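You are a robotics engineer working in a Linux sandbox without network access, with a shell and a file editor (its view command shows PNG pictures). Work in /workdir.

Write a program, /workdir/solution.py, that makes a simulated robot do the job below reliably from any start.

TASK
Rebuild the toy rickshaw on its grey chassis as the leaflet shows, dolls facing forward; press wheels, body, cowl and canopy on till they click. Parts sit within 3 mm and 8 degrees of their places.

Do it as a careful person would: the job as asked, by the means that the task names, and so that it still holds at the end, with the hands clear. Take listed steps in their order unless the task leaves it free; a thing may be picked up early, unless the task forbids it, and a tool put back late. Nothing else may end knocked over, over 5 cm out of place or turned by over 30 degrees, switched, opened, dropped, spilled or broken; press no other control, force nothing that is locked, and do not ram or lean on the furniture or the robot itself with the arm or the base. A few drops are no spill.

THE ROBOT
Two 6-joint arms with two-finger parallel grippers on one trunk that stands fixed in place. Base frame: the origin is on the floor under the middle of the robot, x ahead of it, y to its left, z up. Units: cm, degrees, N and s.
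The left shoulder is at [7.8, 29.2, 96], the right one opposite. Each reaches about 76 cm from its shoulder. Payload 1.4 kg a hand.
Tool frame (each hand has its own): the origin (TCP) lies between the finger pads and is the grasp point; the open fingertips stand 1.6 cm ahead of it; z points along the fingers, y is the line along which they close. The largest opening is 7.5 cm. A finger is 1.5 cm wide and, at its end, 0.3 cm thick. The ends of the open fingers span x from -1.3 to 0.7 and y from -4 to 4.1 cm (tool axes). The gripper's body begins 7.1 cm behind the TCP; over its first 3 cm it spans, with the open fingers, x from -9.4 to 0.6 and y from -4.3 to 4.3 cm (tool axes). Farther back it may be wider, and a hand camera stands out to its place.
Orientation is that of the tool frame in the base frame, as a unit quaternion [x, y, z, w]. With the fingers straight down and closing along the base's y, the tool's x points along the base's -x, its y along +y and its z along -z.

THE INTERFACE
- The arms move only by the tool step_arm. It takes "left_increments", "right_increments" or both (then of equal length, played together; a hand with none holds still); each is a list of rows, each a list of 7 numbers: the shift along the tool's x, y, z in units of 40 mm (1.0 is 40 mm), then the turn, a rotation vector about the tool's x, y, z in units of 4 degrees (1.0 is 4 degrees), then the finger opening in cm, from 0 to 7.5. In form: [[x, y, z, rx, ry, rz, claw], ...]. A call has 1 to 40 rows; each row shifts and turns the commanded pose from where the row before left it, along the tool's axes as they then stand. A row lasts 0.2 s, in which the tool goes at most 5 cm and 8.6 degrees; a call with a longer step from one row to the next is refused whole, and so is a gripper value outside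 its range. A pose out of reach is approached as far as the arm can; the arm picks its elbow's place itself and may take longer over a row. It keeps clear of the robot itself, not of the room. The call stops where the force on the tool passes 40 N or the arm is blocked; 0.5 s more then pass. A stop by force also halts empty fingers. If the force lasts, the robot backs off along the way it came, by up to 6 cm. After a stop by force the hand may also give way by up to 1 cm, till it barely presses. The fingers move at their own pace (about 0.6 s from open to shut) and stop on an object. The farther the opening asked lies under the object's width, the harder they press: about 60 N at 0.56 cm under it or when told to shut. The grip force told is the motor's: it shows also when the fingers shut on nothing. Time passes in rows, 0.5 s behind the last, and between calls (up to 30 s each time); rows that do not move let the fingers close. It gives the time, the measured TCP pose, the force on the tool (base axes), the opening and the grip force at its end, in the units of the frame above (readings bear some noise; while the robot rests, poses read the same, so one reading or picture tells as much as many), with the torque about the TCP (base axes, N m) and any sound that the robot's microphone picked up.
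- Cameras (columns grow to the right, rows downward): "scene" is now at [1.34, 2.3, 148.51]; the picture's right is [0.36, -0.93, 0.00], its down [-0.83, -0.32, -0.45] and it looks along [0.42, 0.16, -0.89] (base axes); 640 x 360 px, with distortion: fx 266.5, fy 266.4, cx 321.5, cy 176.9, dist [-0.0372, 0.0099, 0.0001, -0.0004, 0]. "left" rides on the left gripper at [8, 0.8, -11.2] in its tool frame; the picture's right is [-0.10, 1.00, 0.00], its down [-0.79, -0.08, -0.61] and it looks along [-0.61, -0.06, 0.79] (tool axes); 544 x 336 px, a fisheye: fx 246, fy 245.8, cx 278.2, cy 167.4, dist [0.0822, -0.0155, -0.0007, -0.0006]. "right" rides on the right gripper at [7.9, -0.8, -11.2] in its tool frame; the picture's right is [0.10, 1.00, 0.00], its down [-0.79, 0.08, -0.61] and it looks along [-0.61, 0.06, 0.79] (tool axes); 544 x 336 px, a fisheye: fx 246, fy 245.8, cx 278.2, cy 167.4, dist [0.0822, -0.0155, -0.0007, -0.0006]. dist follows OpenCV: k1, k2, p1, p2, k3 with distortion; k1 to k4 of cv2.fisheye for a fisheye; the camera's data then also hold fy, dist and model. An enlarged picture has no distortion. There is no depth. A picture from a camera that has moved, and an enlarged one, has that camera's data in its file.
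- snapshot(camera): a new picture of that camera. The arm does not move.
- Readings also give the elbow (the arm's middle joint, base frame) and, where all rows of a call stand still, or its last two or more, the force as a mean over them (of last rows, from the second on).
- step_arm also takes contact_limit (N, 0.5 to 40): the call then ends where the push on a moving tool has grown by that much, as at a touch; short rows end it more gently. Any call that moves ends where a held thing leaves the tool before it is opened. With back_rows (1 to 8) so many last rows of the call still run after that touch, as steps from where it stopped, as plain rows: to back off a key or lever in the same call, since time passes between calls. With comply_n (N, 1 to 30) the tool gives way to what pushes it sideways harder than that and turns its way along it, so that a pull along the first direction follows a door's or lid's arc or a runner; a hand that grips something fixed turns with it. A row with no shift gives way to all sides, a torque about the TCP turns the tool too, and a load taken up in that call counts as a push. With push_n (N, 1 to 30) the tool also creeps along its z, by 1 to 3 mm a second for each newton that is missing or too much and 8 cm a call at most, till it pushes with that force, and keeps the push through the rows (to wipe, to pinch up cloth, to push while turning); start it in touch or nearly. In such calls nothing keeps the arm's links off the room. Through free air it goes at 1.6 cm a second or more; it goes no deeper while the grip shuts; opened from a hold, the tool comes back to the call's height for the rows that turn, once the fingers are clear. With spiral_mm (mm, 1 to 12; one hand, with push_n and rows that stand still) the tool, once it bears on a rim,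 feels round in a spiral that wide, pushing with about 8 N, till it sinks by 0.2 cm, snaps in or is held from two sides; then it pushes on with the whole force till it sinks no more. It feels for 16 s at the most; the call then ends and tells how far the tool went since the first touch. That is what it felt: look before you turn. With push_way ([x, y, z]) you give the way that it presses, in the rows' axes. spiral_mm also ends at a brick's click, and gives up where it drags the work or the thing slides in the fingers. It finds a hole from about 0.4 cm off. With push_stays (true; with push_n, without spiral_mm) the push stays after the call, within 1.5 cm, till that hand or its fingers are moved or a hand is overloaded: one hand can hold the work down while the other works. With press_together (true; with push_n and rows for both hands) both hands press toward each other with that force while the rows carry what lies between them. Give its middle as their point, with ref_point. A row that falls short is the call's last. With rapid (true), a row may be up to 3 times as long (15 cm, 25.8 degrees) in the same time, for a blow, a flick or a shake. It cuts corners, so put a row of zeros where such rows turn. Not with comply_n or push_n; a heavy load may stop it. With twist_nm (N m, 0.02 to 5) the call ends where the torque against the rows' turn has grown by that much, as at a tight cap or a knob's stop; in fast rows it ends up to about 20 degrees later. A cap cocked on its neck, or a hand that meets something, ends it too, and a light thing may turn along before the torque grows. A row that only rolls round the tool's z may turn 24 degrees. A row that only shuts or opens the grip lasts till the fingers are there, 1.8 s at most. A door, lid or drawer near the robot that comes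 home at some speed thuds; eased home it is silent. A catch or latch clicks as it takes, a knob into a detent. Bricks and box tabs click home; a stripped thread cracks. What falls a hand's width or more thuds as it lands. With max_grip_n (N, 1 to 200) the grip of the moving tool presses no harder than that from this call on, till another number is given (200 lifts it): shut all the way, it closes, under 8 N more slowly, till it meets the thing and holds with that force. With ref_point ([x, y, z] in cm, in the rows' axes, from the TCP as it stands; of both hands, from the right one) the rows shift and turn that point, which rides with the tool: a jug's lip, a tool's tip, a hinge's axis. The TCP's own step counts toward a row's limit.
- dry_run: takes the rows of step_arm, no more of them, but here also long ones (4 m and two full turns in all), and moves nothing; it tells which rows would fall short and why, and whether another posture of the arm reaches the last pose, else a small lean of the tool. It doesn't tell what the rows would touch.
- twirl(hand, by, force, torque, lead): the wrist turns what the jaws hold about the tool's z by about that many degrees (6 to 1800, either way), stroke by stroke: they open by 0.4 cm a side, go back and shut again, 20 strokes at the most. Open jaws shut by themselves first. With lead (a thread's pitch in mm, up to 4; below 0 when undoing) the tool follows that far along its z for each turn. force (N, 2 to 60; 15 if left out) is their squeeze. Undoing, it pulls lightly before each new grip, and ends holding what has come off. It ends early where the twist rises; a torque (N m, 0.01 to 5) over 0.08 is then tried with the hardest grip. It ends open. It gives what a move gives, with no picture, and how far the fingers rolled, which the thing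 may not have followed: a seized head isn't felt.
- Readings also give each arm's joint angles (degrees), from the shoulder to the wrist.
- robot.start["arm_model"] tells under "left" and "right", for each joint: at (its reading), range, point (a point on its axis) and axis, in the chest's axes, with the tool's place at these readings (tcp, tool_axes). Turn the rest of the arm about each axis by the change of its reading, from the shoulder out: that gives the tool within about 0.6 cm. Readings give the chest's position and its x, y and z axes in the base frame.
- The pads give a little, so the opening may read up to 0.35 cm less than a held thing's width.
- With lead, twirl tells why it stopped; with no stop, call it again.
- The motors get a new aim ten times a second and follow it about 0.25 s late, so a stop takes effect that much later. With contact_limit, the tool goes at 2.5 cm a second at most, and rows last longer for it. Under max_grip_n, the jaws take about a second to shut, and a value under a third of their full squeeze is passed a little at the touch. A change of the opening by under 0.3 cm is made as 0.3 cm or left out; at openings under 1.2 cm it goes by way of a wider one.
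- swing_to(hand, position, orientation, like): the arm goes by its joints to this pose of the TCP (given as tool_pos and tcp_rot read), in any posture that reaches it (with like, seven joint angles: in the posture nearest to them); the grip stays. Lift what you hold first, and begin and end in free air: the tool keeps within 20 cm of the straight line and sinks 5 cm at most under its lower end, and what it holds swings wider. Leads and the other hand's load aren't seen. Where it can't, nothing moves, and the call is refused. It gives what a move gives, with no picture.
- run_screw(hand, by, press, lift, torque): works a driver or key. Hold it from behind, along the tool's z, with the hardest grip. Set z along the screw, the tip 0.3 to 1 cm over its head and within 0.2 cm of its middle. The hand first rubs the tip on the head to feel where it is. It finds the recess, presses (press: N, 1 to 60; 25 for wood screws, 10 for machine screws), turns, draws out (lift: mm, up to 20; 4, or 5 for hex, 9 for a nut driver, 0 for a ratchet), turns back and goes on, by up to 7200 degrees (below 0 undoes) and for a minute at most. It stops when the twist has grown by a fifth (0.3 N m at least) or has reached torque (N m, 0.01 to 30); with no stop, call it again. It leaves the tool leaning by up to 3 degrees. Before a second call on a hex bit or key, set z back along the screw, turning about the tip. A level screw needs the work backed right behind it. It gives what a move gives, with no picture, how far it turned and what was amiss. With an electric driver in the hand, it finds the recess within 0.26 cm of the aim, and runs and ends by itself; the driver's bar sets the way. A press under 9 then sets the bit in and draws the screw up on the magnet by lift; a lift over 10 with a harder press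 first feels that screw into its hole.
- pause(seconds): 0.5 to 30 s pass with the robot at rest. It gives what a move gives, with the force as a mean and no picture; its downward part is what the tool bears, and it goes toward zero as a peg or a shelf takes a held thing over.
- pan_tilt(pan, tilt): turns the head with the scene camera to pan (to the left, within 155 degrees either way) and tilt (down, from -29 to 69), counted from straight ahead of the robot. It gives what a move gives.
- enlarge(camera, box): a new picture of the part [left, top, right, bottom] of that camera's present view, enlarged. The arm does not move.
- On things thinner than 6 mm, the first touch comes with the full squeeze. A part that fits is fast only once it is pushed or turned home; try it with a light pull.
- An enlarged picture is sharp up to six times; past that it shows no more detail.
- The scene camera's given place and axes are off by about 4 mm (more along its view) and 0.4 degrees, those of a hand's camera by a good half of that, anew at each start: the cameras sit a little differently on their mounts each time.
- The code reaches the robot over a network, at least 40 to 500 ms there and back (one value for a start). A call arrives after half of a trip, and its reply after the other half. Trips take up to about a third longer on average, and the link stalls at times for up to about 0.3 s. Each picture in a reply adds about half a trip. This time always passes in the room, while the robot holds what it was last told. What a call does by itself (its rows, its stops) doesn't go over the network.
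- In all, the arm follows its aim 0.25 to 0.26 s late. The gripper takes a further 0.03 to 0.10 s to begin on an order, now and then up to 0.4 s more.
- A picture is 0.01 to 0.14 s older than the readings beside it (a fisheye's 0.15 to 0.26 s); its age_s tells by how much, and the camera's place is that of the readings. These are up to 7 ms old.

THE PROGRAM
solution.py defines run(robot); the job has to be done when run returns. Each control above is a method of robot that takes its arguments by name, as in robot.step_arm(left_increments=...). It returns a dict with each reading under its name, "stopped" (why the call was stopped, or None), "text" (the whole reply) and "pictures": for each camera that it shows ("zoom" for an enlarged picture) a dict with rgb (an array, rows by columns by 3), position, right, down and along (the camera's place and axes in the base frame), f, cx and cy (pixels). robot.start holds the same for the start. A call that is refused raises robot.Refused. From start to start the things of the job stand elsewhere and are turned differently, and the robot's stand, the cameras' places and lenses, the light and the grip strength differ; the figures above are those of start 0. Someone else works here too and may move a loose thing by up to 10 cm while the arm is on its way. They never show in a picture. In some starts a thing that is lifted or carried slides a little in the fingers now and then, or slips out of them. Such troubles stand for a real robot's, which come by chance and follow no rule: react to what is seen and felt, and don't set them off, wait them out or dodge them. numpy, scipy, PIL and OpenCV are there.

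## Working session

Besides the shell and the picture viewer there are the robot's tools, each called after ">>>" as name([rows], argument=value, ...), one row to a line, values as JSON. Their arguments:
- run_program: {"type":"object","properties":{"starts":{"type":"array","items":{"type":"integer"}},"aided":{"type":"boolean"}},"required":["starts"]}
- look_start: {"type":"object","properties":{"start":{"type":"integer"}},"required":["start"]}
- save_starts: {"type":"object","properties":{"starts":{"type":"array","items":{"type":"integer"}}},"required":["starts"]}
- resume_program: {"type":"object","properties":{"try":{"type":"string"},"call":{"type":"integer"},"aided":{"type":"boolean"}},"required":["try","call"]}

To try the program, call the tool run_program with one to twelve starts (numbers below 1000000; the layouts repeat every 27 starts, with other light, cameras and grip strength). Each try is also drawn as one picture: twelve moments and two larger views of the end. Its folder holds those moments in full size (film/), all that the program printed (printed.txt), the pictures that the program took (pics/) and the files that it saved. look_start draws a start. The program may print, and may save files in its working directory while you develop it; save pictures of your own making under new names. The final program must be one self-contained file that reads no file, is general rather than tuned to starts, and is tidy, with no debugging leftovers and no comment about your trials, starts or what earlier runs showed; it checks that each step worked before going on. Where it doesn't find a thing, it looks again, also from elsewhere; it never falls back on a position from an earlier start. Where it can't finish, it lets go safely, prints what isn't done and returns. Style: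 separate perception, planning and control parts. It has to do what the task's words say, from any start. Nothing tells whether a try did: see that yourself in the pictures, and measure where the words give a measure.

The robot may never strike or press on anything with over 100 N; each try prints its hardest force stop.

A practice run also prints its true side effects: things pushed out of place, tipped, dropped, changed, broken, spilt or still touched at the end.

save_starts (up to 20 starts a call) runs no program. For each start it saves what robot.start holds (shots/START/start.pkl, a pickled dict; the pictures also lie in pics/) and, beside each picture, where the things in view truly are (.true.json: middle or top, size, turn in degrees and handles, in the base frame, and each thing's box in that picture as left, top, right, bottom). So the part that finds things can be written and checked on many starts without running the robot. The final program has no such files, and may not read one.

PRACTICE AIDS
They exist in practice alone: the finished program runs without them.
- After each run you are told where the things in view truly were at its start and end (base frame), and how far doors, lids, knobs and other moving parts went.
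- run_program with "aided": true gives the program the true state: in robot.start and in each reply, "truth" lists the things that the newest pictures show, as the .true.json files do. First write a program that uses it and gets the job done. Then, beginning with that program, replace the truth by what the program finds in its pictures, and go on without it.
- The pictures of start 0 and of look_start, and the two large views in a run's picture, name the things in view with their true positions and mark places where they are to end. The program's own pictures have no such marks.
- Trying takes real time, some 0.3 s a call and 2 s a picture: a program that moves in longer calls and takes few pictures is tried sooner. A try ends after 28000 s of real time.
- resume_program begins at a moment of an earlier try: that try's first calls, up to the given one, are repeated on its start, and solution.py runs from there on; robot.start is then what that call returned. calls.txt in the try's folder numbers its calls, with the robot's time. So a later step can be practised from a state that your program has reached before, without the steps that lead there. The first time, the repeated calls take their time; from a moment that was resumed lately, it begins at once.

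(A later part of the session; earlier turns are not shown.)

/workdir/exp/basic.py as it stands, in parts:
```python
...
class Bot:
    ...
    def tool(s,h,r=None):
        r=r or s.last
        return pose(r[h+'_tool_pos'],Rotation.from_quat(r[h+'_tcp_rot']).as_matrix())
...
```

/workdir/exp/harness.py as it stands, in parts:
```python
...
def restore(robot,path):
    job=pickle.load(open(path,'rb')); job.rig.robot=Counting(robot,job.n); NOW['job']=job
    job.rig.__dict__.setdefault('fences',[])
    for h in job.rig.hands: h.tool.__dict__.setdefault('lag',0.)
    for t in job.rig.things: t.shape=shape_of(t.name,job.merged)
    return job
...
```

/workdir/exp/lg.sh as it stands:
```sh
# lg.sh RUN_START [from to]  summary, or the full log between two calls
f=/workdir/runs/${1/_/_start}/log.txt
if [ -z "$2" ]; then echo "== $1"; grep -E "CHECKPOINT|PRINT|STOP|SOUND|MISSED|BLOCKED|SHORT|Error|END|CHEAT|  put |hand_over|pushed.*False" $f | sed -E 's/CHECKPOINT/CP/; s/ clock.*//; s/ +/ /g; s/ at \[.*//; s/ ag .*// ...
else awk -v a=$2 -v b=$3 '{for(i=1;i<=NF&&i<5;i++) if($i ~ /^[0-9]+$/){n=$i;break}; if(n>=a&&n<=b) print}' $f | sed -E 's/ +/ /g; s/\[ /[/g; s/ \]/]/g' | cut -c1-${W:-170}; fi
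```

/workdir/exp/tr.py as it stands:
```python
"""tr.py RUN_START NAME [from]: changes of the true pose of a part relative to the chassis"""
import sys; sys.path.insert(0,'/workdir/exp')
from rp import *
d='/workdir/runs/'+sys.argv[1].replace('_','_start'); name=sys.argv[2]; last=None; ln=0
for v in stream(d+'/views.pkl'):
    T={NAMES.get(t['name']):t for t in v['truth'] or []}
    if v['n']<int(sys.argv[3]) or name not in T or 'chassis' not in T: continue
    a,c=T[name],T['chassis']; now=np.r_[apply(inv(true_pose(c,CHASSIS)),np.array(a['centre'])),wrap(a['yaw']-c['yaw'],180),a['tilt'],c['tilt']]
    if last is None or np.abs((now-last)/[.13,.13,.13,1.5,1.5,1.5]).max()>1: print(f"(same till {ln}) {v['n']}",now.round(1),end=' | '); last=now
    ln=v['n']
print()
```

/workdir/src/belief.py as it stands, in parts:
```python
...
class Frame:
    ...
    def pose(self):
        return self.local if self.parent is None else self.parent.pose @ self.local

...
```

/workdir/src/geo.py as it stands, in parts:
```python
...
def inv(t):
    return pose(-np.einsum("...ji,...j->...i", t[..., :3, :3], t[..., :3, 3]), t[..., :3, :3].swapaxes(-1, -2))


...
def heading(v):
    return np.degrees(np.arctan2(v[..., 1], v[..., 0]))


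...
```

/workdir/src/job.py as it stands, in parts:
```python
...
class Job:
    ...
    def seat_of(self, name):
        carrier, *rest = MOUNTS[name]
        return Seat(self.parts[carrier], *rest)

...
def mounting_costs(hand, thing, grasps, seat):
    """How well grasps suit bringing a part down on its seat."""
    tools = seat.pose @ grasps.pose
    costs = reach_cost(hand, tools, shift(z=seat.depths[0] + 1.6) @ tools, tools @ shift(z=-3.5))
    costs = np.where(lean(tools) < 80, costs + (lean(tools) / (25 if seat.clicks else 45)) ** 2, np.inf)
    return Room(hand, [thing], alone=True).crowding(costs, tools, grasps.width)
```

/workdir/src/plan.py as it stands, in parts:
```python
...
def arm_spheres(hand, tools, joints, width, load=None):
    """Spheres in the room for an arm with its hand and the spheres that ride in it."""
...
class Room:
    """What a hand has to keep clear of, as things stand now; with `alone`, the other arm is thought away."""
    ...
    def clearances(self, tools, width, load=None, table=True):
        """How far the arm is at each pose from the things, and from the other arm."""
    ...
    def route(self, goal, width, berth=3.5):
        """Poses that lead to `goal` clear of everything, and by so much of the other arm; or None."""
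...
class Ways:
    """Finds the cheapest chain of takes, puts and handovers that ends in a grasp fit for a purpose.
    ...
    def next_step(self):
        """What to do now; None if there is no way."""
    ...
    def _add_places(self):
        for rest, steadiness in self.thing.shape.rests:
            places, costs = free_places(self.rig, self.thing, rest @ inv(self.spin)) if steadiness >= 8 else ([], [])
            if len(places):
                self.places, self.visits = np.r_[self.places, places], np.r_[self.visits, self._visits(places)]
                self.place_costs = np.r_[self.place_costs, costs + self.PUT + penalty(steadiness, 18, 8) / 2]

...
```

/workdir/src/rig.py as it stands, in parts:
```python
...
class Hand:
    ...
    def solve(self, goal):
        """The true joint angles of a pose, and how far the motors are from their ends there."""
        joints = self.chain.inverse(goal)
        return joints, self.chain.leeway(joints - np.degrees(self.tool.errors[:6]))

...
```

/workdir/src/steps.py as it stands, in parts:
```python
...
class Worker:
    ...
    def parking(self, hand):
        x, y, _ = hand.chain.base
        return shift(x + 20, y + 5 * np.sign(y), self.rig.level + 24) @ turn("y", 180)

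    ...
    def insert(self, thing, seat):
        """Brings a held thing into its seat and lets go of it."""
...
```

```bash
cd /workdir; W=150 bash exp/lg.sh 037_0 440 470 | tail -32; python exp/tr.py 037_0 bench 455 | cut -c1-400
```

```text
 grip 441 right 0 -> 2.92 60.0 [-0.5 -0.8 -0.3]
 see 443 r seat ag 0.98 ext 9 sur 0.9 [-0.08 -0. 0.05 -0.2 0.41 -0.18]
 view 445 left True [30.71 36.55 83.12]
 see 446 l chassis ag 0.76 0.77 0.76 ext 92 sur 2.1 [0.52 0.08 -0.08 -0.64 -0.02 0.45]
 see 448 r chassis ag 0.81 0.82 0.84 ext 36 sur 1.0 [0.19 -0.09 -0.07 0.18 -0.24 -0.2]
 see 448 r seat ag 0.99 ext 9 sur 0.5 [0.02 0.01 0.04 -0.03 0.13 0.]
 see 449 l chassis ag 0.79 0.82 0.81 ext 48 sur 1.1 [-0.01 0.01 0. 0.16 0.02 0.05]
 see 449 l seat ag 0.94 ext 7 sur 1.7 [-0.12 0.02 -0.1 0.14 -1.14 -0.26]
 see 452 r chassis ag 0.93 ext 30 sur 1.6 [0. -0.08 0.07 0.04 0.06 0.02]
 see 452 r seat ag 0.97 ext 5 sur 0.5 [0. -0. 0.01 0.05 -0.03 0.]
 see 453 l chassis ag 0.86 ext 45 sur 0.9 [-0. -0. 0. 0.12 0.03 0.01]
 see 453 l seat ag 0.91 ext 7 sur 1.1 [-0.03 -0. -0.04 -0.08 -0.06 0.07]
 push 454 seat off [-0.01 0.02 0.87 -0.03 0.05 0.15]
 455 [-0.09 -0.06 0.79 -0.15 0.28 0.15] F [1.12 0.56 0.18]
 456 [-0.07 -0.08 0.61 -0.27 0.29 0.17] F [1.22 0.46 0.48]
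 457 [0.03 -0.05 0.4 -0.16 0.3 0.16] F [-1.03 -1.06 0.23]
 458 [0.07 -0.04 0.16 -0.29 0.29 0.16] F [2.77 1.91 0.04]
 459 [0.09 -0.01 0.01 -0.29 0.3 0.21] F [0.47 -1.3 1.41]
 460 [0.08 0.01 -0.04 -0.17 0.29 0.14] F [0.39 0.07 6.69]
 461 [0.04 -0.08 0. -0.43 0.42 -0.14] F [0.5 -0.99 2.2]
 pushed 461 True
 grip 463 right 4.01 -> 4.02 0.1 [-1. -0.9 0.5]
 see 465 r chassis ag 0.90 ext 38 sur 0.7 [-0.01 -0.06 0.03 -0.14 0.1 0.16]
 see 465 r seat ag 0.95 ext 9 sur 1.0 [0.02 0.05 0.09 -0.15 0.43 0.09]
 see 466 l chassis ag 0.85 0.85 0.85 ext 46 sur 0.8 [0. -0. -0. 0.17 0.04 0.06]
 see 466 l seat ag 0.96 ext 9 sur 1.4 [-0.08 0.01 -0.08 0.36 -0.69 -0.23]
 SEATED 466 seat seen [-0.01 -0.01 -0. -0.07 0.05 -0.37] truth ([31.4, 10.7, 77.8], -177.0, 0) ([32.5, 10.8, 76.0], -178.0, 0) rel [8.86 0.06 1.2]
CHECKPOINT mount_the_bench call 466 clock 666.8 cpu 149
 take 466 bench left w 4.1 at [-1.48 0. 2.73] z [0. 0. -1.] x [1. 0. 0.] 
 see 468 l bench ag 1.00 ext 15 sur 1.4 [-0.15 -0.09 -0.22 -0.38 0.19 -0.14]
 see 470 l bench ag 1.00 ext 15 sur 0.5 [0.01 0.02 -0.03 -0.07 -0.04 -0.02]
(same till 0) 465 [ -9.5 -36.6   1.4 -84.    0.    0. ] | (same till 470) 478 [ -9.5 -36.6   3.6 -83.    0.    0. ] | (same till 478) 482 [ 2.3 -0.   9.1  1.   0.   0. ] | (same till 482) 484 [ 1.9 -0.   8.2  1.   1.   0. ] | (same till 485) 487 [ 2.  -0.2  6.8  0.   0.   0. ] | (same till 488) 490 [ 2.1 -0.1  6.5  0.   0.   0. ] | (same till 491) 497 [ 2.2 -0.   5.1  0.   0.   0. ] | (same till 4
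```

```bash
cd /workdir; W=150 bash exp/lg.sh 037_0 496 540 | cut -c1-150 | head -64; python exp/tr.py 037_0 bench 496 | cut -c1-400
```

```text
 see 497 l chassis ag 0.98 ext 30 sur 0.7 [0.03 0.01 0.02 -0. -0.08 -0.02]
 see 497 l bench ag 0.87 ext 13 sur 0.2 [-0. 0. -0. -0.01 0.01 0.01]
 see 498 r chassis ag 0.86 ext 48 sur 1.2 [0.01 -0.01 0. -0.04 0.03 -0.01]
 see 498 r bench ag 0.94 ext 8 sur 0.6 [0. -0. 0.02 -0.04 -0. -0.01]
 see 503 l chassis ag 0.95 ext 28 sur 1.2 [-0. -0.02 0.03 -0.01 0.05 -0.03]
 see 503 l bench ag 0.74 0.95 0.75 ext 14 sur 0.3 [0. 0. -0. 0.01 0.01 0.01]
 see 504 r chassis ag 0.87 ext 48 sur 0.7 [-0. -0. -0.01 -0.02 0.03 -0.03]
 see 504 r bench ag 0.93 ext 8 sur 0.5 [0.01 -0. 0.01 -0.03 -0.03 0.]
 push 508 bench off [0.05 -0.05 0.75 -0.04 0.12 -0.2]
 509 [-0.05 0. 0.72 0.08 0.35 -0.23] F [-1.19 0.14 0.51]
 510 [-0.04 0.02 0.52 0.08 0.35 -0.2] F [-2.12 -0.64 -0.27]
 511 [0.06 -0.05 0.29 -0.03 0.23 -0.2] F [-0.54 -0.99 -0.69]
 512 [0.05 -0.03 0.11 0.08 0.34 -0.21] F [-1.99 0.17 0.52]
 513 [0.07 -0.05 0.01 -0.03 0.23 -0.15] F [-2.54 0.61 4.12]
 514 [0.05 -0.05 0.06 -0.03 0.23 -0.21] F [-2.13 -0.64 -0.77]
 pushed 514 True
 grip 516 left 5.07 -> 5.07 0.0 [-0.3 0.5 -0.7]
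 see 518 l chassis ag 0.96 ext 37 sur 0.7 [0.02 -0.03 0.04 -0.06 -0.18 -0.16]
 see 518 l bench ag 0.67 ext 14 sur 2.8 [-0.11 0. -0.05 -0.15 5.4 0.08]
 see 518 l seat hidden ag 0.00 ext 0 sur 0.0 [0. -0. 0. 0. -0. -0.]
 see 519 r chassis ag 0.87 ext 47 sur 0.7 [0.02 -0.01 -0.01 -0. 0.11 -0.02]
 see 519 r bench ag 0.55 ext 8 sur 1.2 [0. -0.02 -0.06 -0.98 -0.04 0.2]
 see 519 r seat ag 1.00 ext 3 sur 0.2 [-0. -0. -0. 0.01 0.05 0.09]
 SEATED 519 bench seen [-0.32 -0.04 -0.01 -1.02 5.57 0.08] truth ([38.2, 11.0, 79.1], -178.0, 0) ([32.5, 10.8, 76.0], -178.0, 0) rel [2.29 -0. 2.08]
PRINT 519 Trying to mount the bench: the bench does not sit right
CHECKPOINT mount_the_bench call 519 clock 733.1 cpu 152
 COMPARE 519 map [0.5 0.7 -0.1] 0.9 bench [0.1 0.1 -0.] y1 t5; passenger [-0.2 0.1 -0.] y-49 t0; LOST
 take 519 bench left w 4.1 at [-1.74 0. 2.9] z [0. 0. -1.] x [1. 0. 0.] 
 see 521 l bench MISSED ag 0.46 ext 15 sur 0.7 [-0. 0. -0. 0. 0. -0.]
PRINT 521 Trying to mount the bench: the bench is not where it was
CHECKPOINT mount_the_bench call 521 clock 735.8 cpu 152
 view 524 left True [35.95 6.36 118.88]
 LOOK 525 left [39. 4. 75.05] cpu 153
 trace leaflet 0.15 0.11 0.06 0.05
 trace tray 0.54 0.35 0.28 0.28
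 see 526 l chassis ag 0.87 ext 76 sur 1.4 [0.19 0.07 -0.07 0.02 -0.01 0.03]
 see 527 l canopy ag 0.79 0.79 0.79 ext 42 sur 0.8 [-0.01 0.07 0.04 0.07 0. 0.04]
 see 528 l suitcase ag 0.92 ext 24 sur 1.9 [-0.03 -0.02 0.09 0.12 0.15 0.17]
 see 529 l driver ag 0.93 ext 17 sur 0.6 [-0.02 -0.02 0. 0.15 0.01 0.69]
 proof 531 handlebar UNSURE 78/55 78/51 67/45 ext 5.1 TRUE
 see 531 l handlebar MISSED ag 0.52 0.56 0.58 ext 12 sur 1.8 [-0. 0. 0. 0. 0. -0.]
 proof 532 block UNSURE 60/57 58/70 57/73 55/55 55/26 54/22 ext 5.1 [38. -14. 75.]
 proof 533 handlebar UNSURE 78/58 78/51 67/47 ext 5.0 TRUE
 proof 534 handlebar no 34/37 32/38 31/27 ext 3.8 [38. 4. 76.]
 proof 535 handlebar no 34/47 33/51 33/34 29/44 ext 4.6 [36. 31. 76.]
 FOUND 535 handlebar [51.74 -6.63 74.78] z [-1. 0.07 0.01]
 lost bench level 74.05
 view 536 left True [40.96 31.55 114.74]
 LOOK 537 left [44. 50. 75.05] cpu 158
 trace leaflet 0.06 0.00 0.00 0.00
 trace tray 0.55 0.28 0.27 0.20
 see 538 l passenger ag 0.87 ext 14 sur 0.4 [0.02 -0.03 -0.03 -0.05 -0.09 -0.58]
 lost bench level 74.05
 view 539 right True [46.13 -24.95 118.65]
 LOOK 540 right [50. -25. 75.05] cpu 162
 trace leaflet 0.35 0.15 0.09 0.09
 trace tray 0.46 0.32 0.31 0.25
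(same till 0) 497 [ 2.2 -0.   5.1  0.   0.   0. ] | (same till 498) 503 [2.  0.1 4.8 0.  1.  0. ] | (same till 504) 518 [ 1.9 -0.   4.1  0.   0.   0. ] | 
```

```bash
cd /workdir; cat exp/show.py | head -30; python exp/show.py 037_0 503 518 519 521
```

```text
"""show.py RUN N...  overlays of the belief on the pictures of these calls -> /tmp/a.png"""
import sys,json,glob; sys.path.insert(0,'/workdir/exp')
from harness import *
import cv2
def rundir(r): return glob.glob(f'/workdir/runs/*{r}')[-1] if '_' not in r[:1] else r
def views(run):
    V={}
    with open(run+'/views.pkl','rb') as f:
        while True:
            try: d=pickle.load(f); V[d['n']]=d
            except EOFError: return V
def picture(run,n,cam='*'):
    calls=[int(l.split()[0]) for l in open(run+'/calls.txt') if 'enlarge' in l or 'snapshot' in l]
    fs=sorted((f for f in glob.glob(f'{run}/pics/*.png') if '/000_' not in f),key=lambda f:int(f.split('/')[-1].split('_')[0]))
    f=fs[calls.index(n)-len(calls)] if n else f'{run}/pics/000_{cam}.png'; d=json.load(open(f[:-4]+'.json')); d['rgb']=cv2.imread(f)[...,::-1].copy(); return Picture(d)
CACHE={}
def placed(d):
    out=[]
    for n,t in d['placed']:
        key=(n,len(d['merged']) if n=='chassis' else 0)
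        if n.startswith('tool'): sh=gripper(round(d['widths'][n[5:]],2))
        else: sh=CACHE[key]=CACHE.get(key) or shape_of(n,d['merged'])
        out.append((sh,t))
    return out
def overlay(p,P,idx,k=1,gain=.7):
    im=cv2.resize((255*(p.rgb[...,::-1]/255.)**gain).astype(np.uint8),None,fx=k,fy=k,interpolation=cv2.INTER_CUBIC)
    for i in idx:
        o=Outline(p,*P[i],[x for j,x in enumerate(P) if j!=i],500)
        if not len(o): continue
        o.search(3); gap,m=o.match(np.zeros(len(o)),1.5)
```

View /tmp/a.png

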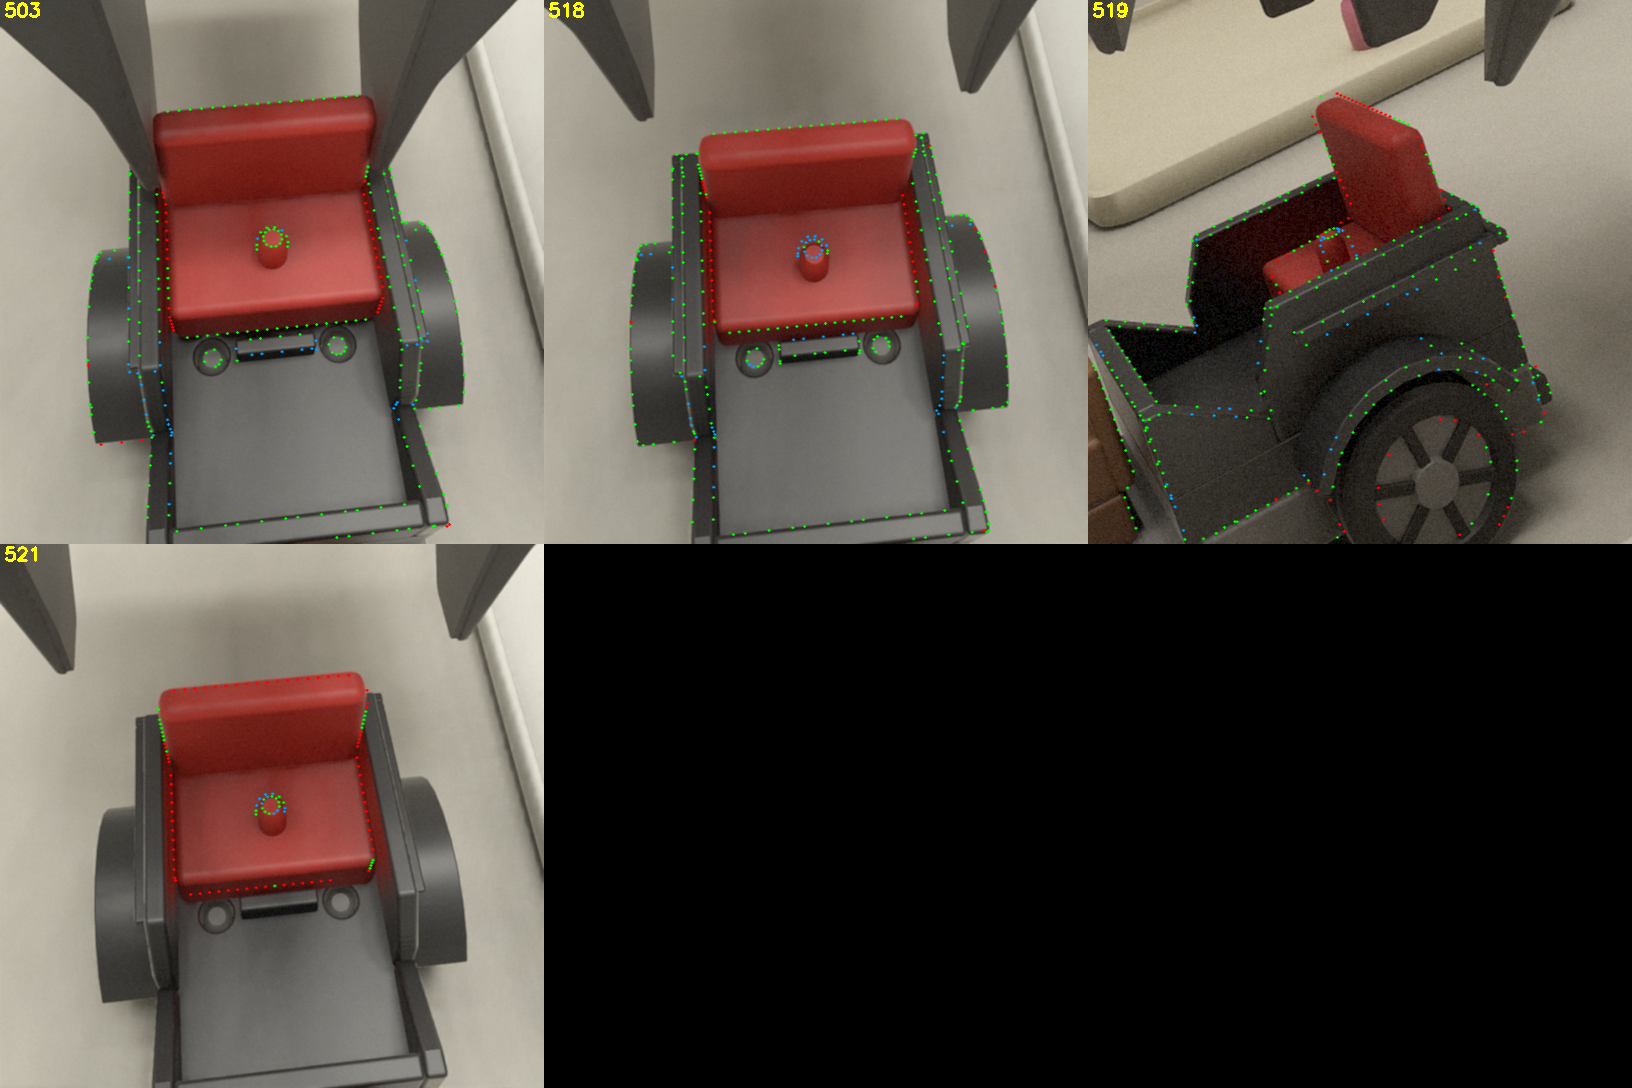

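```bash
cd /workdir; sed -n '/^class Fit/,$p' src/vision.py
```

```text
class Fit:
    """The pose near `start` that suits both a shape's edges in a picture and a guess with its covariance."""

    def __init__(self, picture, shape, guess, covariance, others, start, slack):
        self.picture, self.shape, self.guess, self.others = picture, shape, guess, others
        self.pose, self.information, self.stiffness = start, np.zeros((6, 6)), np.linalg.inv(covariance)
        for slack in np.geomspace(slack, 0.042, 2 + (slack > 0.13)):
            self._settle(slack)

    def _settle(self, slack):
        outline = Outline(self.picture, self.shape, self.pose, self.others)
        self.extent, self.agreement = outline.weight.sum(), 0.0
        if len(outline) < 6:
            return
        scale = np.median(outline.scale)
        outline.search(max(3.0, 2.5 * slack * scale))
        slopes = np.column_stack([outline.slopes, outline.rim]) * outline.scale[:, None]
        swelling = 0.0
        for narrowing in (1.0, 0.8, 0.6, 0.5, 0.4):
            reach = max(0.9, narrowing * slack * scale)
            gap, merit = outline.match(outline.offsets(self.pose) + swelling * slopes[:, 6], reach)
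            weight = merit * outline.weight / (0.3 + (0.012 * scale) ** 2 + 0.1 * reach ** 2)
            normal, pull = (slopes.T * weight) @ slopes, slopes.T @ (weight * gap)
            firmness = 1 / (0.012 ** 2 + (0.3 / scale) ** 2)
            normal[6, 6] += firmness
            pull[6] -= firmness * swelling
            self.information = normal[:6, :6] - np.outer(normal[6, :6], normal[6, :6]) / normal[6, 6]
            normal[:6, :6] += self.stiffness
            pull[:6] -= self.stiffness @ self.twist
            step = np.linalg.solve(normal, pull)
            self.pose, swelling = self.pose @ twist_pose(step[:6]), swelling + step[6]
        self.agreement = outline.agreement(self.pose)

    @property
    def twist(self):
        return pose_twist(inv(self.guess) @ self.pose)

    @property
    def surprise(self):
        """How many standard deviations the fit lies from the guess."""
        return float(np.sqrt(self.twist @ self.stiffness @ self.twist))

    @property
    def merit(self):
        return self.agreement - 0.004 * self.surprise ** 2


def best_fit(picture, shape, guess, covariance, others):
    """The best of the fits that begin at the guess, where the colours point, and where nearby edges do."""
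    fit = functools.partial(Fit, picture, shape, guess, covariance, others)
    outline = Outline(picture, shape, guess, others, 130)
    doubt = outline.doubt(covariance) if len(outline) > 5 else 0
    slack = np.clip(2 * doubt, 0.1, 0.22)
    fits = [fit(guess, slack)]

    def best():
        return max((each for each in fits if each.extent >= 0.7 * fits[0].extent), key=lambda each: each.merit)

    if fits[0].agreement < 0.9 and doubt > 0.1 and outline.distinct.sum() > 8:
        fits.append(fit(scan(outline, shape, guess, covariance, 2000 if doubt > 0.25 else 600)[0], slack))
    if best().agreement < 0.9 and doubt > 0.03:
        near = best().pose if doubt > 0.3 else guess
        outline = Outline(picture, shape, near, others, 130)
        if len(outline) > 5:
            fits += [fit(near @ twist_pose(twist), 0.1) for twist in alignments(outline, covariance)]
    return best()
```

```bash
cd /workdir; grep -vE "trace|see [0-9]+ . [a-z_]+ ag|^       [0-9]" runs/037_start1/log.txt | awk '/CHECKPOINT mount_the_canopy/{f=1} f' | sed -E 's/ +/ /g' | cut -c1-150 | head -48; grep -A1 "truly, at the start" -m1 runs/037_start1/printed.txt | cut -c1-200
```

```text
CHECKPOINT mount_the_canopy call 625 clock 839.3 cpu 130
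PRINT 625 Trying to mount the canopy: no grasp of the canopy will do
CHECKPOINT mount_the_canopy call 625 clock 839.3 cpu 131
 view 628 right True [ 42.51 -39.66 115.04]
 LOOK 629 right [ 57. -28. 74.95] cpu 132
 FOUND 629 tray [ 51.78 -26.05 74.31] z [-0.04 -0.02 1. ]
 see 630 r suitcase ag 0.14 0.33 0.94 0.94 ext 20 sur 1.3 [ 2.55 1.82 -0.05 1.51 -0.82 3.11]
 proof 631 canopy OK 56/68 53/81 52/56 52/39 51/38 51/35 ext 4.8 [ 59. -30. 77.]
 FOUND 631 canopy [ 58.54 -30.67 77.76] z [-0.02 -0.02 1. ]
 proof 632 block UNSURE 60/70 57/72 57/80 57/80 54/59 54/59 ext 5.0 [ 48. -28. 75.]
 FOUND 632 block [ 47.47 -28.48 75.35] z [ 0.02 -0.99 0.14]
 lost level 73.91
 COMPARE 632 map [-1.8 -1. 0. ] -3.0 driver [-0. -0. 0.] y3 t1; leaflet [-0.6 -0.8 0. ] y-1 t0; tray [-0.7 -0.4 -0.1] y-1 t0; LOST
PRINT 632 Trying to mount the canopy: no grasp of the canopy will do
CHECKPOINT mount_the_canopy call 632 clock 846.8 cpu 140
 SHORT 633 out of reach, approached as far as the arm can: row 5 (row 5: the arm would meet the other arm; short by 0.4 cm and 1.0 degrees)
 view 634 right True [ 40.77 -15.91 114.79]
 LOOK 635 right [ 55. -28. 74.91] cpu 141
 FOUND 635 tray [ 51.73 -25.76 74.92] z [0.01 0. 1. ]
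 see 636 r suitcase ag 0.99 ext 22 sur 2.1 [ 0.88 0.29 0.01 -0.07 -0.96 0.26]
 proof 637 block UNSURE 65/73 63/73 62/77 61/74 60/57 58/56 ext 4.5 [ 47. -29. 75.]
 proof 638 canopy OK 52/54 52/55 49/82 49/51 47/33 47/42 47/38 ext 5.7 TRUE
 FOUND 638 canopy [ 57.39 -31.26 77.42] z [ 0.02 -0. 1. ]
 lost level 73.97
 view 639 left True [ 37.62 21.11 114.76]
 LOOK 640 left [52. 33. 74.97] cpu 146
 lost level 73.98
 view 641 right True [ 26.32 -6.2 114.77]
 LOOK 642 right [45. -6. 74.98] cpu 150
 see 643 r chassis ag 0.81 0.81 0.80 ext 93 sur 1.2 [ 0.06 -0.16 -0.13 -0.08 0.03 -0.13]
 see 644 r suitcase ag 0.98 ext 25 sur 0.9 [-0.18 -0.04 0.07 -0.28 -0.32 -0.05]
 proof 645 block no 56/47 54/49 54/57 53/58 51/49 51/48 ext 6.5 [ 47. -29. 75.]
 lost level 73.94
 COMPARE 645 map [-1.8 -1. 0. ] -2.2 driver [-0. -0. 0.] y4 t1; tray [-0.5 0.2 0. ] y0 t0; LOST
 take 645 canopy right w 5.65 at [2.96 0. 3.56] z [ 0.16 0. -0.99] x [0.99 0. 0.16] 
 PAUSE 647
 PAUSE 648
 see 649 r canopy ag 0.83 0.83 0.83 ext 41 sur 2.9 [-0.16 0.75 0.11 0.21 0.11 -0.24]
 PAUSE 651
 see 652 r canopy ag 0.17 0.78 0.79 0.78 ext 35 sur 0.8 [ 0.06 0.51 0.02 0.1 -0.05 -0.4 ]
 grip 658 right 0 -> 5.61 52.8 [ 1.3 -0.8 -0.1]
 PAUSE 660
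 PAUSE 661
 see 662 r canopy ag 0.78 0.78 0.81 ext 28 sur 1.8 [-0.11 -0.09 0.04 -0.47 0.18 1.7 ]
 hand_over 662 canopy left w 5.65 at [-4.15 0. 5. ] z [-0.81 0. 0.59] x [0.59 0. 0.81] [53.26 9.28 90.36]
 see 664 r canopy MISSED ag 0.01 0.01 0.15 ext 26 sur 0.1 [ 0. -0. 0. -0. -0. -0.]
PRINT 664 Trying to mount the canopy: the left hand has no free way
CHECKPOINT mount_the_canopy call 664 clock 923.8 cpu 165
```

View /workdir/runs/037_start1/film.png

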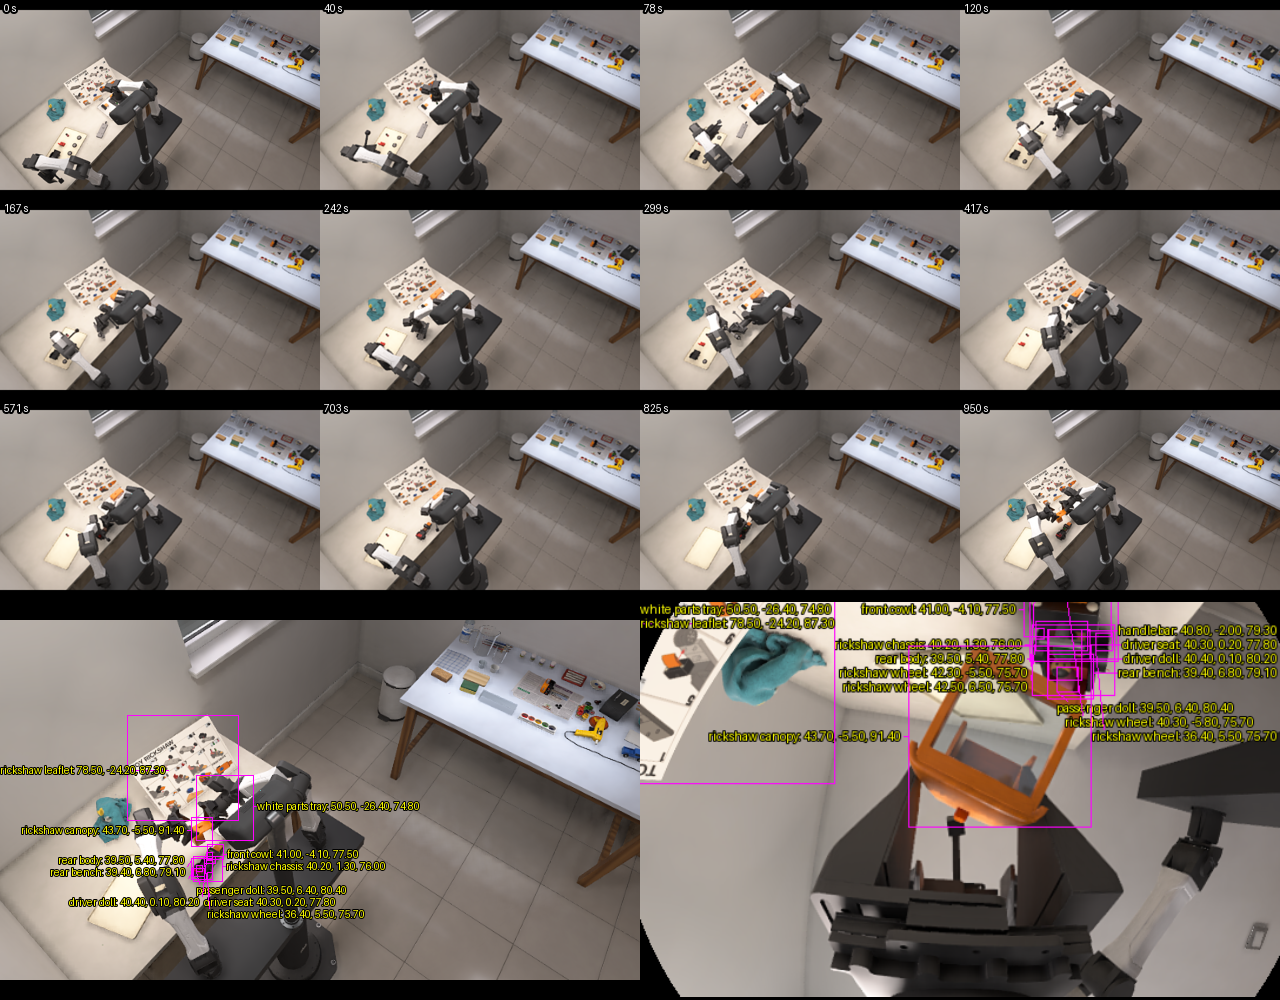

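```bash
cd /workdir; grep -vE "trace|see [0-9]+ . [a-z_]+ ag|^       [0-9]" runs/037_start1/log.txt | awk '/CHECKPOINT mount_the_canopy call 664/{f=1} f' | sed -E 's/ +/ /g' | cut -c1-130 | head -30; ls runs/037_start1/state_6*; cat > /tmp/off.py <<'E'
import sys; sys.path.insert(0,'/workdir/exp')
from harness import *
class Dummy:
    start=None; Refused=Exception
def load(r,n): return restore(Dummy(),f"/workdir/runs/{r.replace('_','_start')}/state_{n}.pkl")
E
cat > /tmp/o1.py <<'E'
exec(open('/tmp/off.py').read())
job=load('037_1',664); rig=job.rig; th=job.parts['canopy']; seat=job.seat_of('canopy')
for h in rig.hands: print(h.side,h.tool.pose[:3,3],h.joints,h.width)
print('chassis',job.chassis.pose[:3,3],heading(job.chassis.pose[:3,0]))
W=Ways(rig,th,lambda h,g:mounting_costs(h,th,g,seat),rig.hands); st=W.next_step(); print(st.kind,W.cost,W.plan,[np.min(c) for c in W.end_costs.reshape(2,-1)])
job=load('037_1',625); rig=job.rig; th=job.parts['canopy']; print(th.pose[:3,3],heading(th.pose[:3,0]))
E
python /tmp/o1.py
```

```text
CHECKPOINT mount_the_canopy call 664 clock 923.8 cpu 165
 COMPARE 664 map [-1.6 -1. 0.1] -1.7 driver [ 0. -0. 0.] y5 t1; suitcase [-0.4 -0.7 -0.1] y1 t0; tray [-0.8 0.3 -0. ] y1 t0; tray 
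 hand_over 664 canopy left w 5.65 at [-1.96 0. 4.59] z [0.81 0. 0.59] x [ 0.59 0. -0.81] [46.49 -1.77 92.83]
 see 666 r canopy MISSED ag 0.28 0.21 0.25 ext 23 sur 2.1 [-0. -0. 0. 0. -0. 0.]
 see 668 l canopy MISSED ag 0.16 0.13 0.12 ext 73 sur 1.2 [-0. 0. 0. 0. 0. 0.]
 see 668 l tool_right MISSED ag 0.30 ext 17 sur 1.0 [ 0. 0. -0. -0. -0. -0.]
 see 669 r canopy MISSED ag 0.25 0.17 0.20 ext 22 sur 1.3 [-0. 0. 0. 0. -0. 0.]
 see 669 r tool_left ag 0.56 ext 2 sur 0.5 [-0.12 0.13 -0.01 0.09 0.05 0.06]
 see 671 l canopy MISSED ag 0.12 0.12 0.12 ext 63 sur 0.8 [-0. 0. -0. 0. -0. -0.]
 grip 675 left 0 -> 0.0 40.8 [ 0.5 -0.5 -1.3]
 grip 676 left 6.65 -> 6.65 0.1 [-1.2 0. 0.3]
PRINT 677 Trying to mount the canopy: the canopy was not gripped as planned
CHECKPOINT mount_the_canopy call 677 clock 949.9 cpu 169
 view 677 left False [49.67 14.4 97.62]
 view 677 right False [ 43.47 -21.18 92.58]
 view 677 left False [49.67 14.4 97.62]
 view 677 right False [ 43.47 -21.18 92.58]
 view 677 left False [49.67 14.4 97.62]
 view 677 right False [ 43.47 -21.18 92.58]
 view 677 right False [ 43.47 -21.18 92.58]
 view 677 left False [49.67 14.4 97.62]
 view 677 left False [49.67 14.4 97.62]
 view 677 right False [ 43.47 -21.18 92.58]
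 COMPARE 677 map [-1.6 -1. 0.1] -1.7 driver [ 0. -0. 0.] y5 t1; suitcase [-0.4 -0.7 -0.1] y1 t0; tray [-0.8 0.3 -0. ] y1 t0; tray 
 hand_over 677 canopy left w 5.65 at [-1.99 0. 4.65] z [0.95 0. 0.31] x [-0.31 0. 0.95] [54.33 12.55 96.18]
PRINT 677 Trying to mount the canopy: the right hand has no free way
CHECKPOINT mount_the_canopy call 677 clock 949.9 cpu 218
 COMPARE 677 map [-1.6 -1. 0.1] -1.7 driver [ 0. -0. 0.] y5 t1; suitcase [-0.4 -0.7 -0.1] y1 t0; tray [-0.8 0.3 -0. ] y1 t0; tray 
 hand_over 677 canopy left w 5.65 at [-1.99 0. 4.65] z [0.95 0. 0.31] x [-0.31 0. 0.95] [54.33 12.55 96.18]
PRINT 677 Trying to mount the canopy: the right hand has no free way
runs/037_start1/state_60.pkl
runs/037_start1/state_625.pkl
runs/037_start1/state_632.pkl
runs/037_start1/state_664.pkl
runs/037_start1/state_677.pkl
left [ 40.78  22.01 100.81] [ 36.56  19.97  91.58  72.76 133.32 -62.67] 0.0
right [48.24  5.7  89.83] [ 24.27  58.31 103.47 -76.88  42.57  89.89] 5.22
chassis [40.3   9.81 74.92] -78.52604870183242
pass 34.51622950426949 ([3381, 525, 2765], [-1, -1]) [np.float64(7.556655168601031e-06), np.float64(0.5162295042694897)]
[ 60.04 -30.81  74.31] -90.46915319331313
```

```bash
cd /workdir; cat > /tmp/o1.py <<'E'
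exec(open('/tmp/off.py').read())
job=load('037_1',677); rig=job.rig; th=job.parts['canopy']; seat=job.seat_of('canopy')
for h in rig.hands:
    r=Room(h); print(h.side,h.tool.pose[:3,3],h.joints,h.width,h.solve(h.tool.pose)[1],'clear',r.clearances(h.tool.pose[None],h.width,r.load).ravel(),'park',r.route(job.worker.parking(h),h.width) is not None)
    sp=arm_spheres(h,h.tool.pose,h.joints,h.width,r.load); print([round(float(s.gap(t,sp)),1) for s,t in r.placed])
print([t.name for t in rig.things if t.found])
job=load('037_1',664); rig=job.rig; th=job.parts['canopy']
W=Ways(rig,th,lambda h,g:mounting_costs(h,th,g,seat),rig.hands); W._add_places(); print(len(W.places),W.visits[:,-1].round(1),W.place_costs.round(1)); print(tw(th.local), inv(th.local)[:3,2])
E
python /tmp/o1.py; cat src/kin.py | sed -n 1,75p
```

```text
left [45.88  0.73 99.22] [ 22.27  28.47  80.28  41.94  31.69 -68.78] 6.65 19.789241127907893 clear [0.45 5.85] park False
[2.0, 2.0, 2.0, 2.0, 2.0, 2.0, 0.4, 2.0, 2.0, 2.0, 2.0, 2.0, 2.0, 2.0, 2.0, 2.0, 2.0]
right [45.58 -7.29 92.37] [ 19.39  16.07 112.24   9.58  50.11 -46.61] 5.22 21.199262176382376 clear [2.   0.53] park False
[2.0, 2.0, 2.0, 2.0, 2.0, 2.0, 2.0, 2.0, 2.0, 2.0, 2.0, 2.0, 2.0, 2.0, 2.0, 2.0]
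['chassis', 'seat', 'bench', 'handlebar', 'driver', 'passenger', 'canopy', 'suitcase', 'leaflet', 'tray', 'tray', 'block']
174 [inf inf inf inf inf inf inf inf inf inf inf inf inf inf inf inf inf inf inf inf inf inf inf inf inf inf inf inf inf inf inf inf inf inf inf inf inf inf inf inf inf inf inf inf inf inf inf inf inf
 inf inf inf inf inf inf inf inf inf inf inf inf inf inf inf inf inf inf inf inf inf inf inf inf inf inf inf inf inf inf inf inf inf inf inf inf inf inf inf inf inf inf inf inf inf inf inf inf inf
 inf inf inf inf inf inf inf inf inf inf inf inf inf inf inf inf inf inf inf inf inf inf inf inf inf inf inf inf inf inf inf inf inf inf inf inf inf inf inf inf inf inf inf inf inf inf inf inf inf
 inf inf inf inf inf inf inf inf inf inf inf inf inf inf inf inf inf inf inf inf inf inf inf inf inf inf inf] [ 8.7  8.7  7.8  7.8 10.2 10.2 10.3 10.3  8.8  8.8  7.2  7.2  9.1  8.2  8.6  9.1  8.2  8.6  9.2  9.2  7.4  7.4  8.2  7.8  8.2  7.8  7.7  7.7  7.8  7.8  7.3  7.3  8.2  8.2 10.6 10.6  8.7  8.7 10.6
 10.6  8.7  9.6  8.7  9.6  7.5  7.4  7.5  7.4  9.6  9.6  9.4  9.6  9.6  9.4  9.   9.   8.6  8.6  8.   8.4  8.   8.4  9.4  8.3  9.2  9.4  8.3  9.2  9.5  9.5 10.6 10.6  8.7  8.7 10.6 10.6  8.7  9.6
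  8.7  9.6  7.5  7.4  7.5  7.4  9.6  9.6  9.4  9.6  9.6  9.4  9.   9.   8.6  8.6  8.   8.4  8.   8.4  9.4  8.3  9.2  9.4  8.3  9.2  9.5  9.5 10.4 10.4  9.5  9.5 12.3 12.3 10.5 10.5 12.1 12.1  8.9
  8.9 10.8 10.  10.8 10.  12.1 12.1 10.2  9.9  9.8 10.2  9.9  9.8  9.4  9.4  9.9  9.9  9.   9.   9.   9.   9.9  9.9 10.4 10.4  9.5  9.5 12.3 12.3 10.5 10.5 12.1 12.1  8.9  8.9 10.8 10.  10.8 10.
 12.1 12.1 10.2  9.9  9.8 10.2  9.9  9.8  9.4  9.4  9.9  9.9  9.   9.   9.   9.   9.9  9.9]
[ -3.63   0.15   4.64 178.86  -2.8   14.75] [ 0.16  0.01 -0.99]
import numpy as np
from geo import *

JOINTS = [0, 1, 3, 4, 5, 6]
MOST_BEND = 133  # an elbow that is bent farther brings the hand against the arm


class Chain:
    """The kinematics of one arm, as its motors read it. Joint angles are in degrees; stacks are welcome."""

    def __init__(self, start, side):
        model = start["arm_model"][side]
        chest = pose(start["chest position"], orthonormal(np.array(start["chest axes"]).T))
        self.home = np.array(model["at"])[JOINTS]
        self.limits = np.array(model["range"])[JOINTS]
        self.limits[2, 1] = min(self.limits[2, 1], MOST_BEND)
        self.points = apply(chest, np.array(model["point"])[JOINTS])
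        self.axes = unit(np.array(model["axis"])[JOINTS] @ chest[:3, :3].T)
        self.tool = chest @ pose(model["tcp"], orthonormal(np.array(model["tool_axes"]).T))
        self.base = self.points[0]
        wrist = self.points[5] + self.axes[5] * (self.axes[5] @ (self.points[4] - self.points[5]))
        self.wrist_in_tool = apply(inv(self.tool), wrist)
        self.outward = unit((wrist - self.base) * [1, 1, 0])
        self.sideways = np.cross(UP, self.outward)
        plane = [(p - self.base) @ self.outward + 1j * p[2] for p in (*self.points[1:4], wrist)]
        self.shoulder, self.links = plane[0], np.diff(plane)
        self.signs = np.sign([self.axes[0][2], *(-self.axes[1:4] @ self.sideways)])

    def forward(self, q):
        """The tool's pose, and a point on each joint's axis and its direction."""
        turns = rot(self.axes * np.radians(q - self.home)[..., None])
        steps = pose(self.points - np.einsum("...kij,kj->...ki", turns, self.points), turns)
        for joint in range(1, 6):
            steps[..., joint, :, :] = steps[..., joint - 1, :, :] @ steps[..., joint, :, :]
        points, axes = (np.einsum("...kij,kj->...ki", steps[..., :3, :3], v) for v in (self.points, self.axes))
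        return steps[..., 5, :, :] @ self.tool, points + steps[..., :3, 3], axes

    def pose(self, q):
        return self.forward(q)[0]

    def inverse(self, target):
        """The elbow-up joint angles of a pose, whatever the joints' ranges; out of reach, the arm is straight."""
        wrist = apply(target, self.wrist_in_tool) - self.base * [1, 1, 0]
        swing = np.radians(heading(wrist) - heading(self.outward))
        axes = rot(-swing[..., None] * UP) @ target[..., :3, :3]
        last = np.exp(1j * np.arctan2(axes[..., 2, 2], axes[..., 2] @ self.outward))
        upper, fore, hand = np.abs(self.links)
        span = norm(wrist[..., :2]) + 1j * wrist[..., 2] - last * hand - self.shoulder
        length = np.clip(abs(span), abs(upper - fore) + 0.01, upper + fore - 0.01)
        span *= length / abs(span)
        elbow = span / length * upper * np.exp(1j * np.arccos((upper ** 2 + length ** 2 - fore ** 2) / (2 * upper * length)))
        pitches = np.angle(np.stack([elbow, span - elbow, last], -1) / self.links)
        turns = [swing, *np.moveaxis(np.diff(pitches, prepend=0), -1, 0)]
        turns = [angle * sign for angle, sign in zip(turns, self.signs)]
        axes = rot(self.sideways * pitches[..., 2:]) @ axes
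        for joint, column in ((4, 2), (5, 0)):
            first, now = self.tool[:3, column], axes[..., column]
            turns.append(np.arctan2(now @ np.cross(self.axes[joint], first), now @ first))
            axes = rot(-self.axes[joint] * turns[-1][..., None]) @ axes
        middle = self.limits.mean(1)
        return middle + wrap(self.home + np.degrees(np.stack(turns, -1)) - middle)

    def leeway(self, q):
        """How many degrees the nearest joint is from its end. A nearly straight elbow counts as an end, and so does
        a wrist that is nearly locked."""
        bend = np.degrees(np.angle(self.links[0] / self.links[1])) - self.signs[2] * (q[..., 2] - self.home[2])
        ends = np.minimum(q - self.limits[:, 0], self.limits[:, 1] - q) - [0, 0, 0, 0, 12, 0]
        return np.minimum(ends.min(-1), (bend * abs(bend) - 16 ** 2) / 75)

    def weight_torques(self, q):
        """Roughly what the arm's own weight puts on each joint, in N m."""
        t, points, axes = self.forward(q)
        places = [points[1], points[1:3].mean(0), points[2:4].mean(0), points[4], points[5], apply(t, (-4, 0, -10))]
        levers = np.triu(np.tile([0, 14, 10, 4.5, 4, 7.5], (6, 1)))[..., None] * (places - points[:, None])
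        return np.sum(np.cross(UP, levers.sum(1)) * axes, 1) / 100
```

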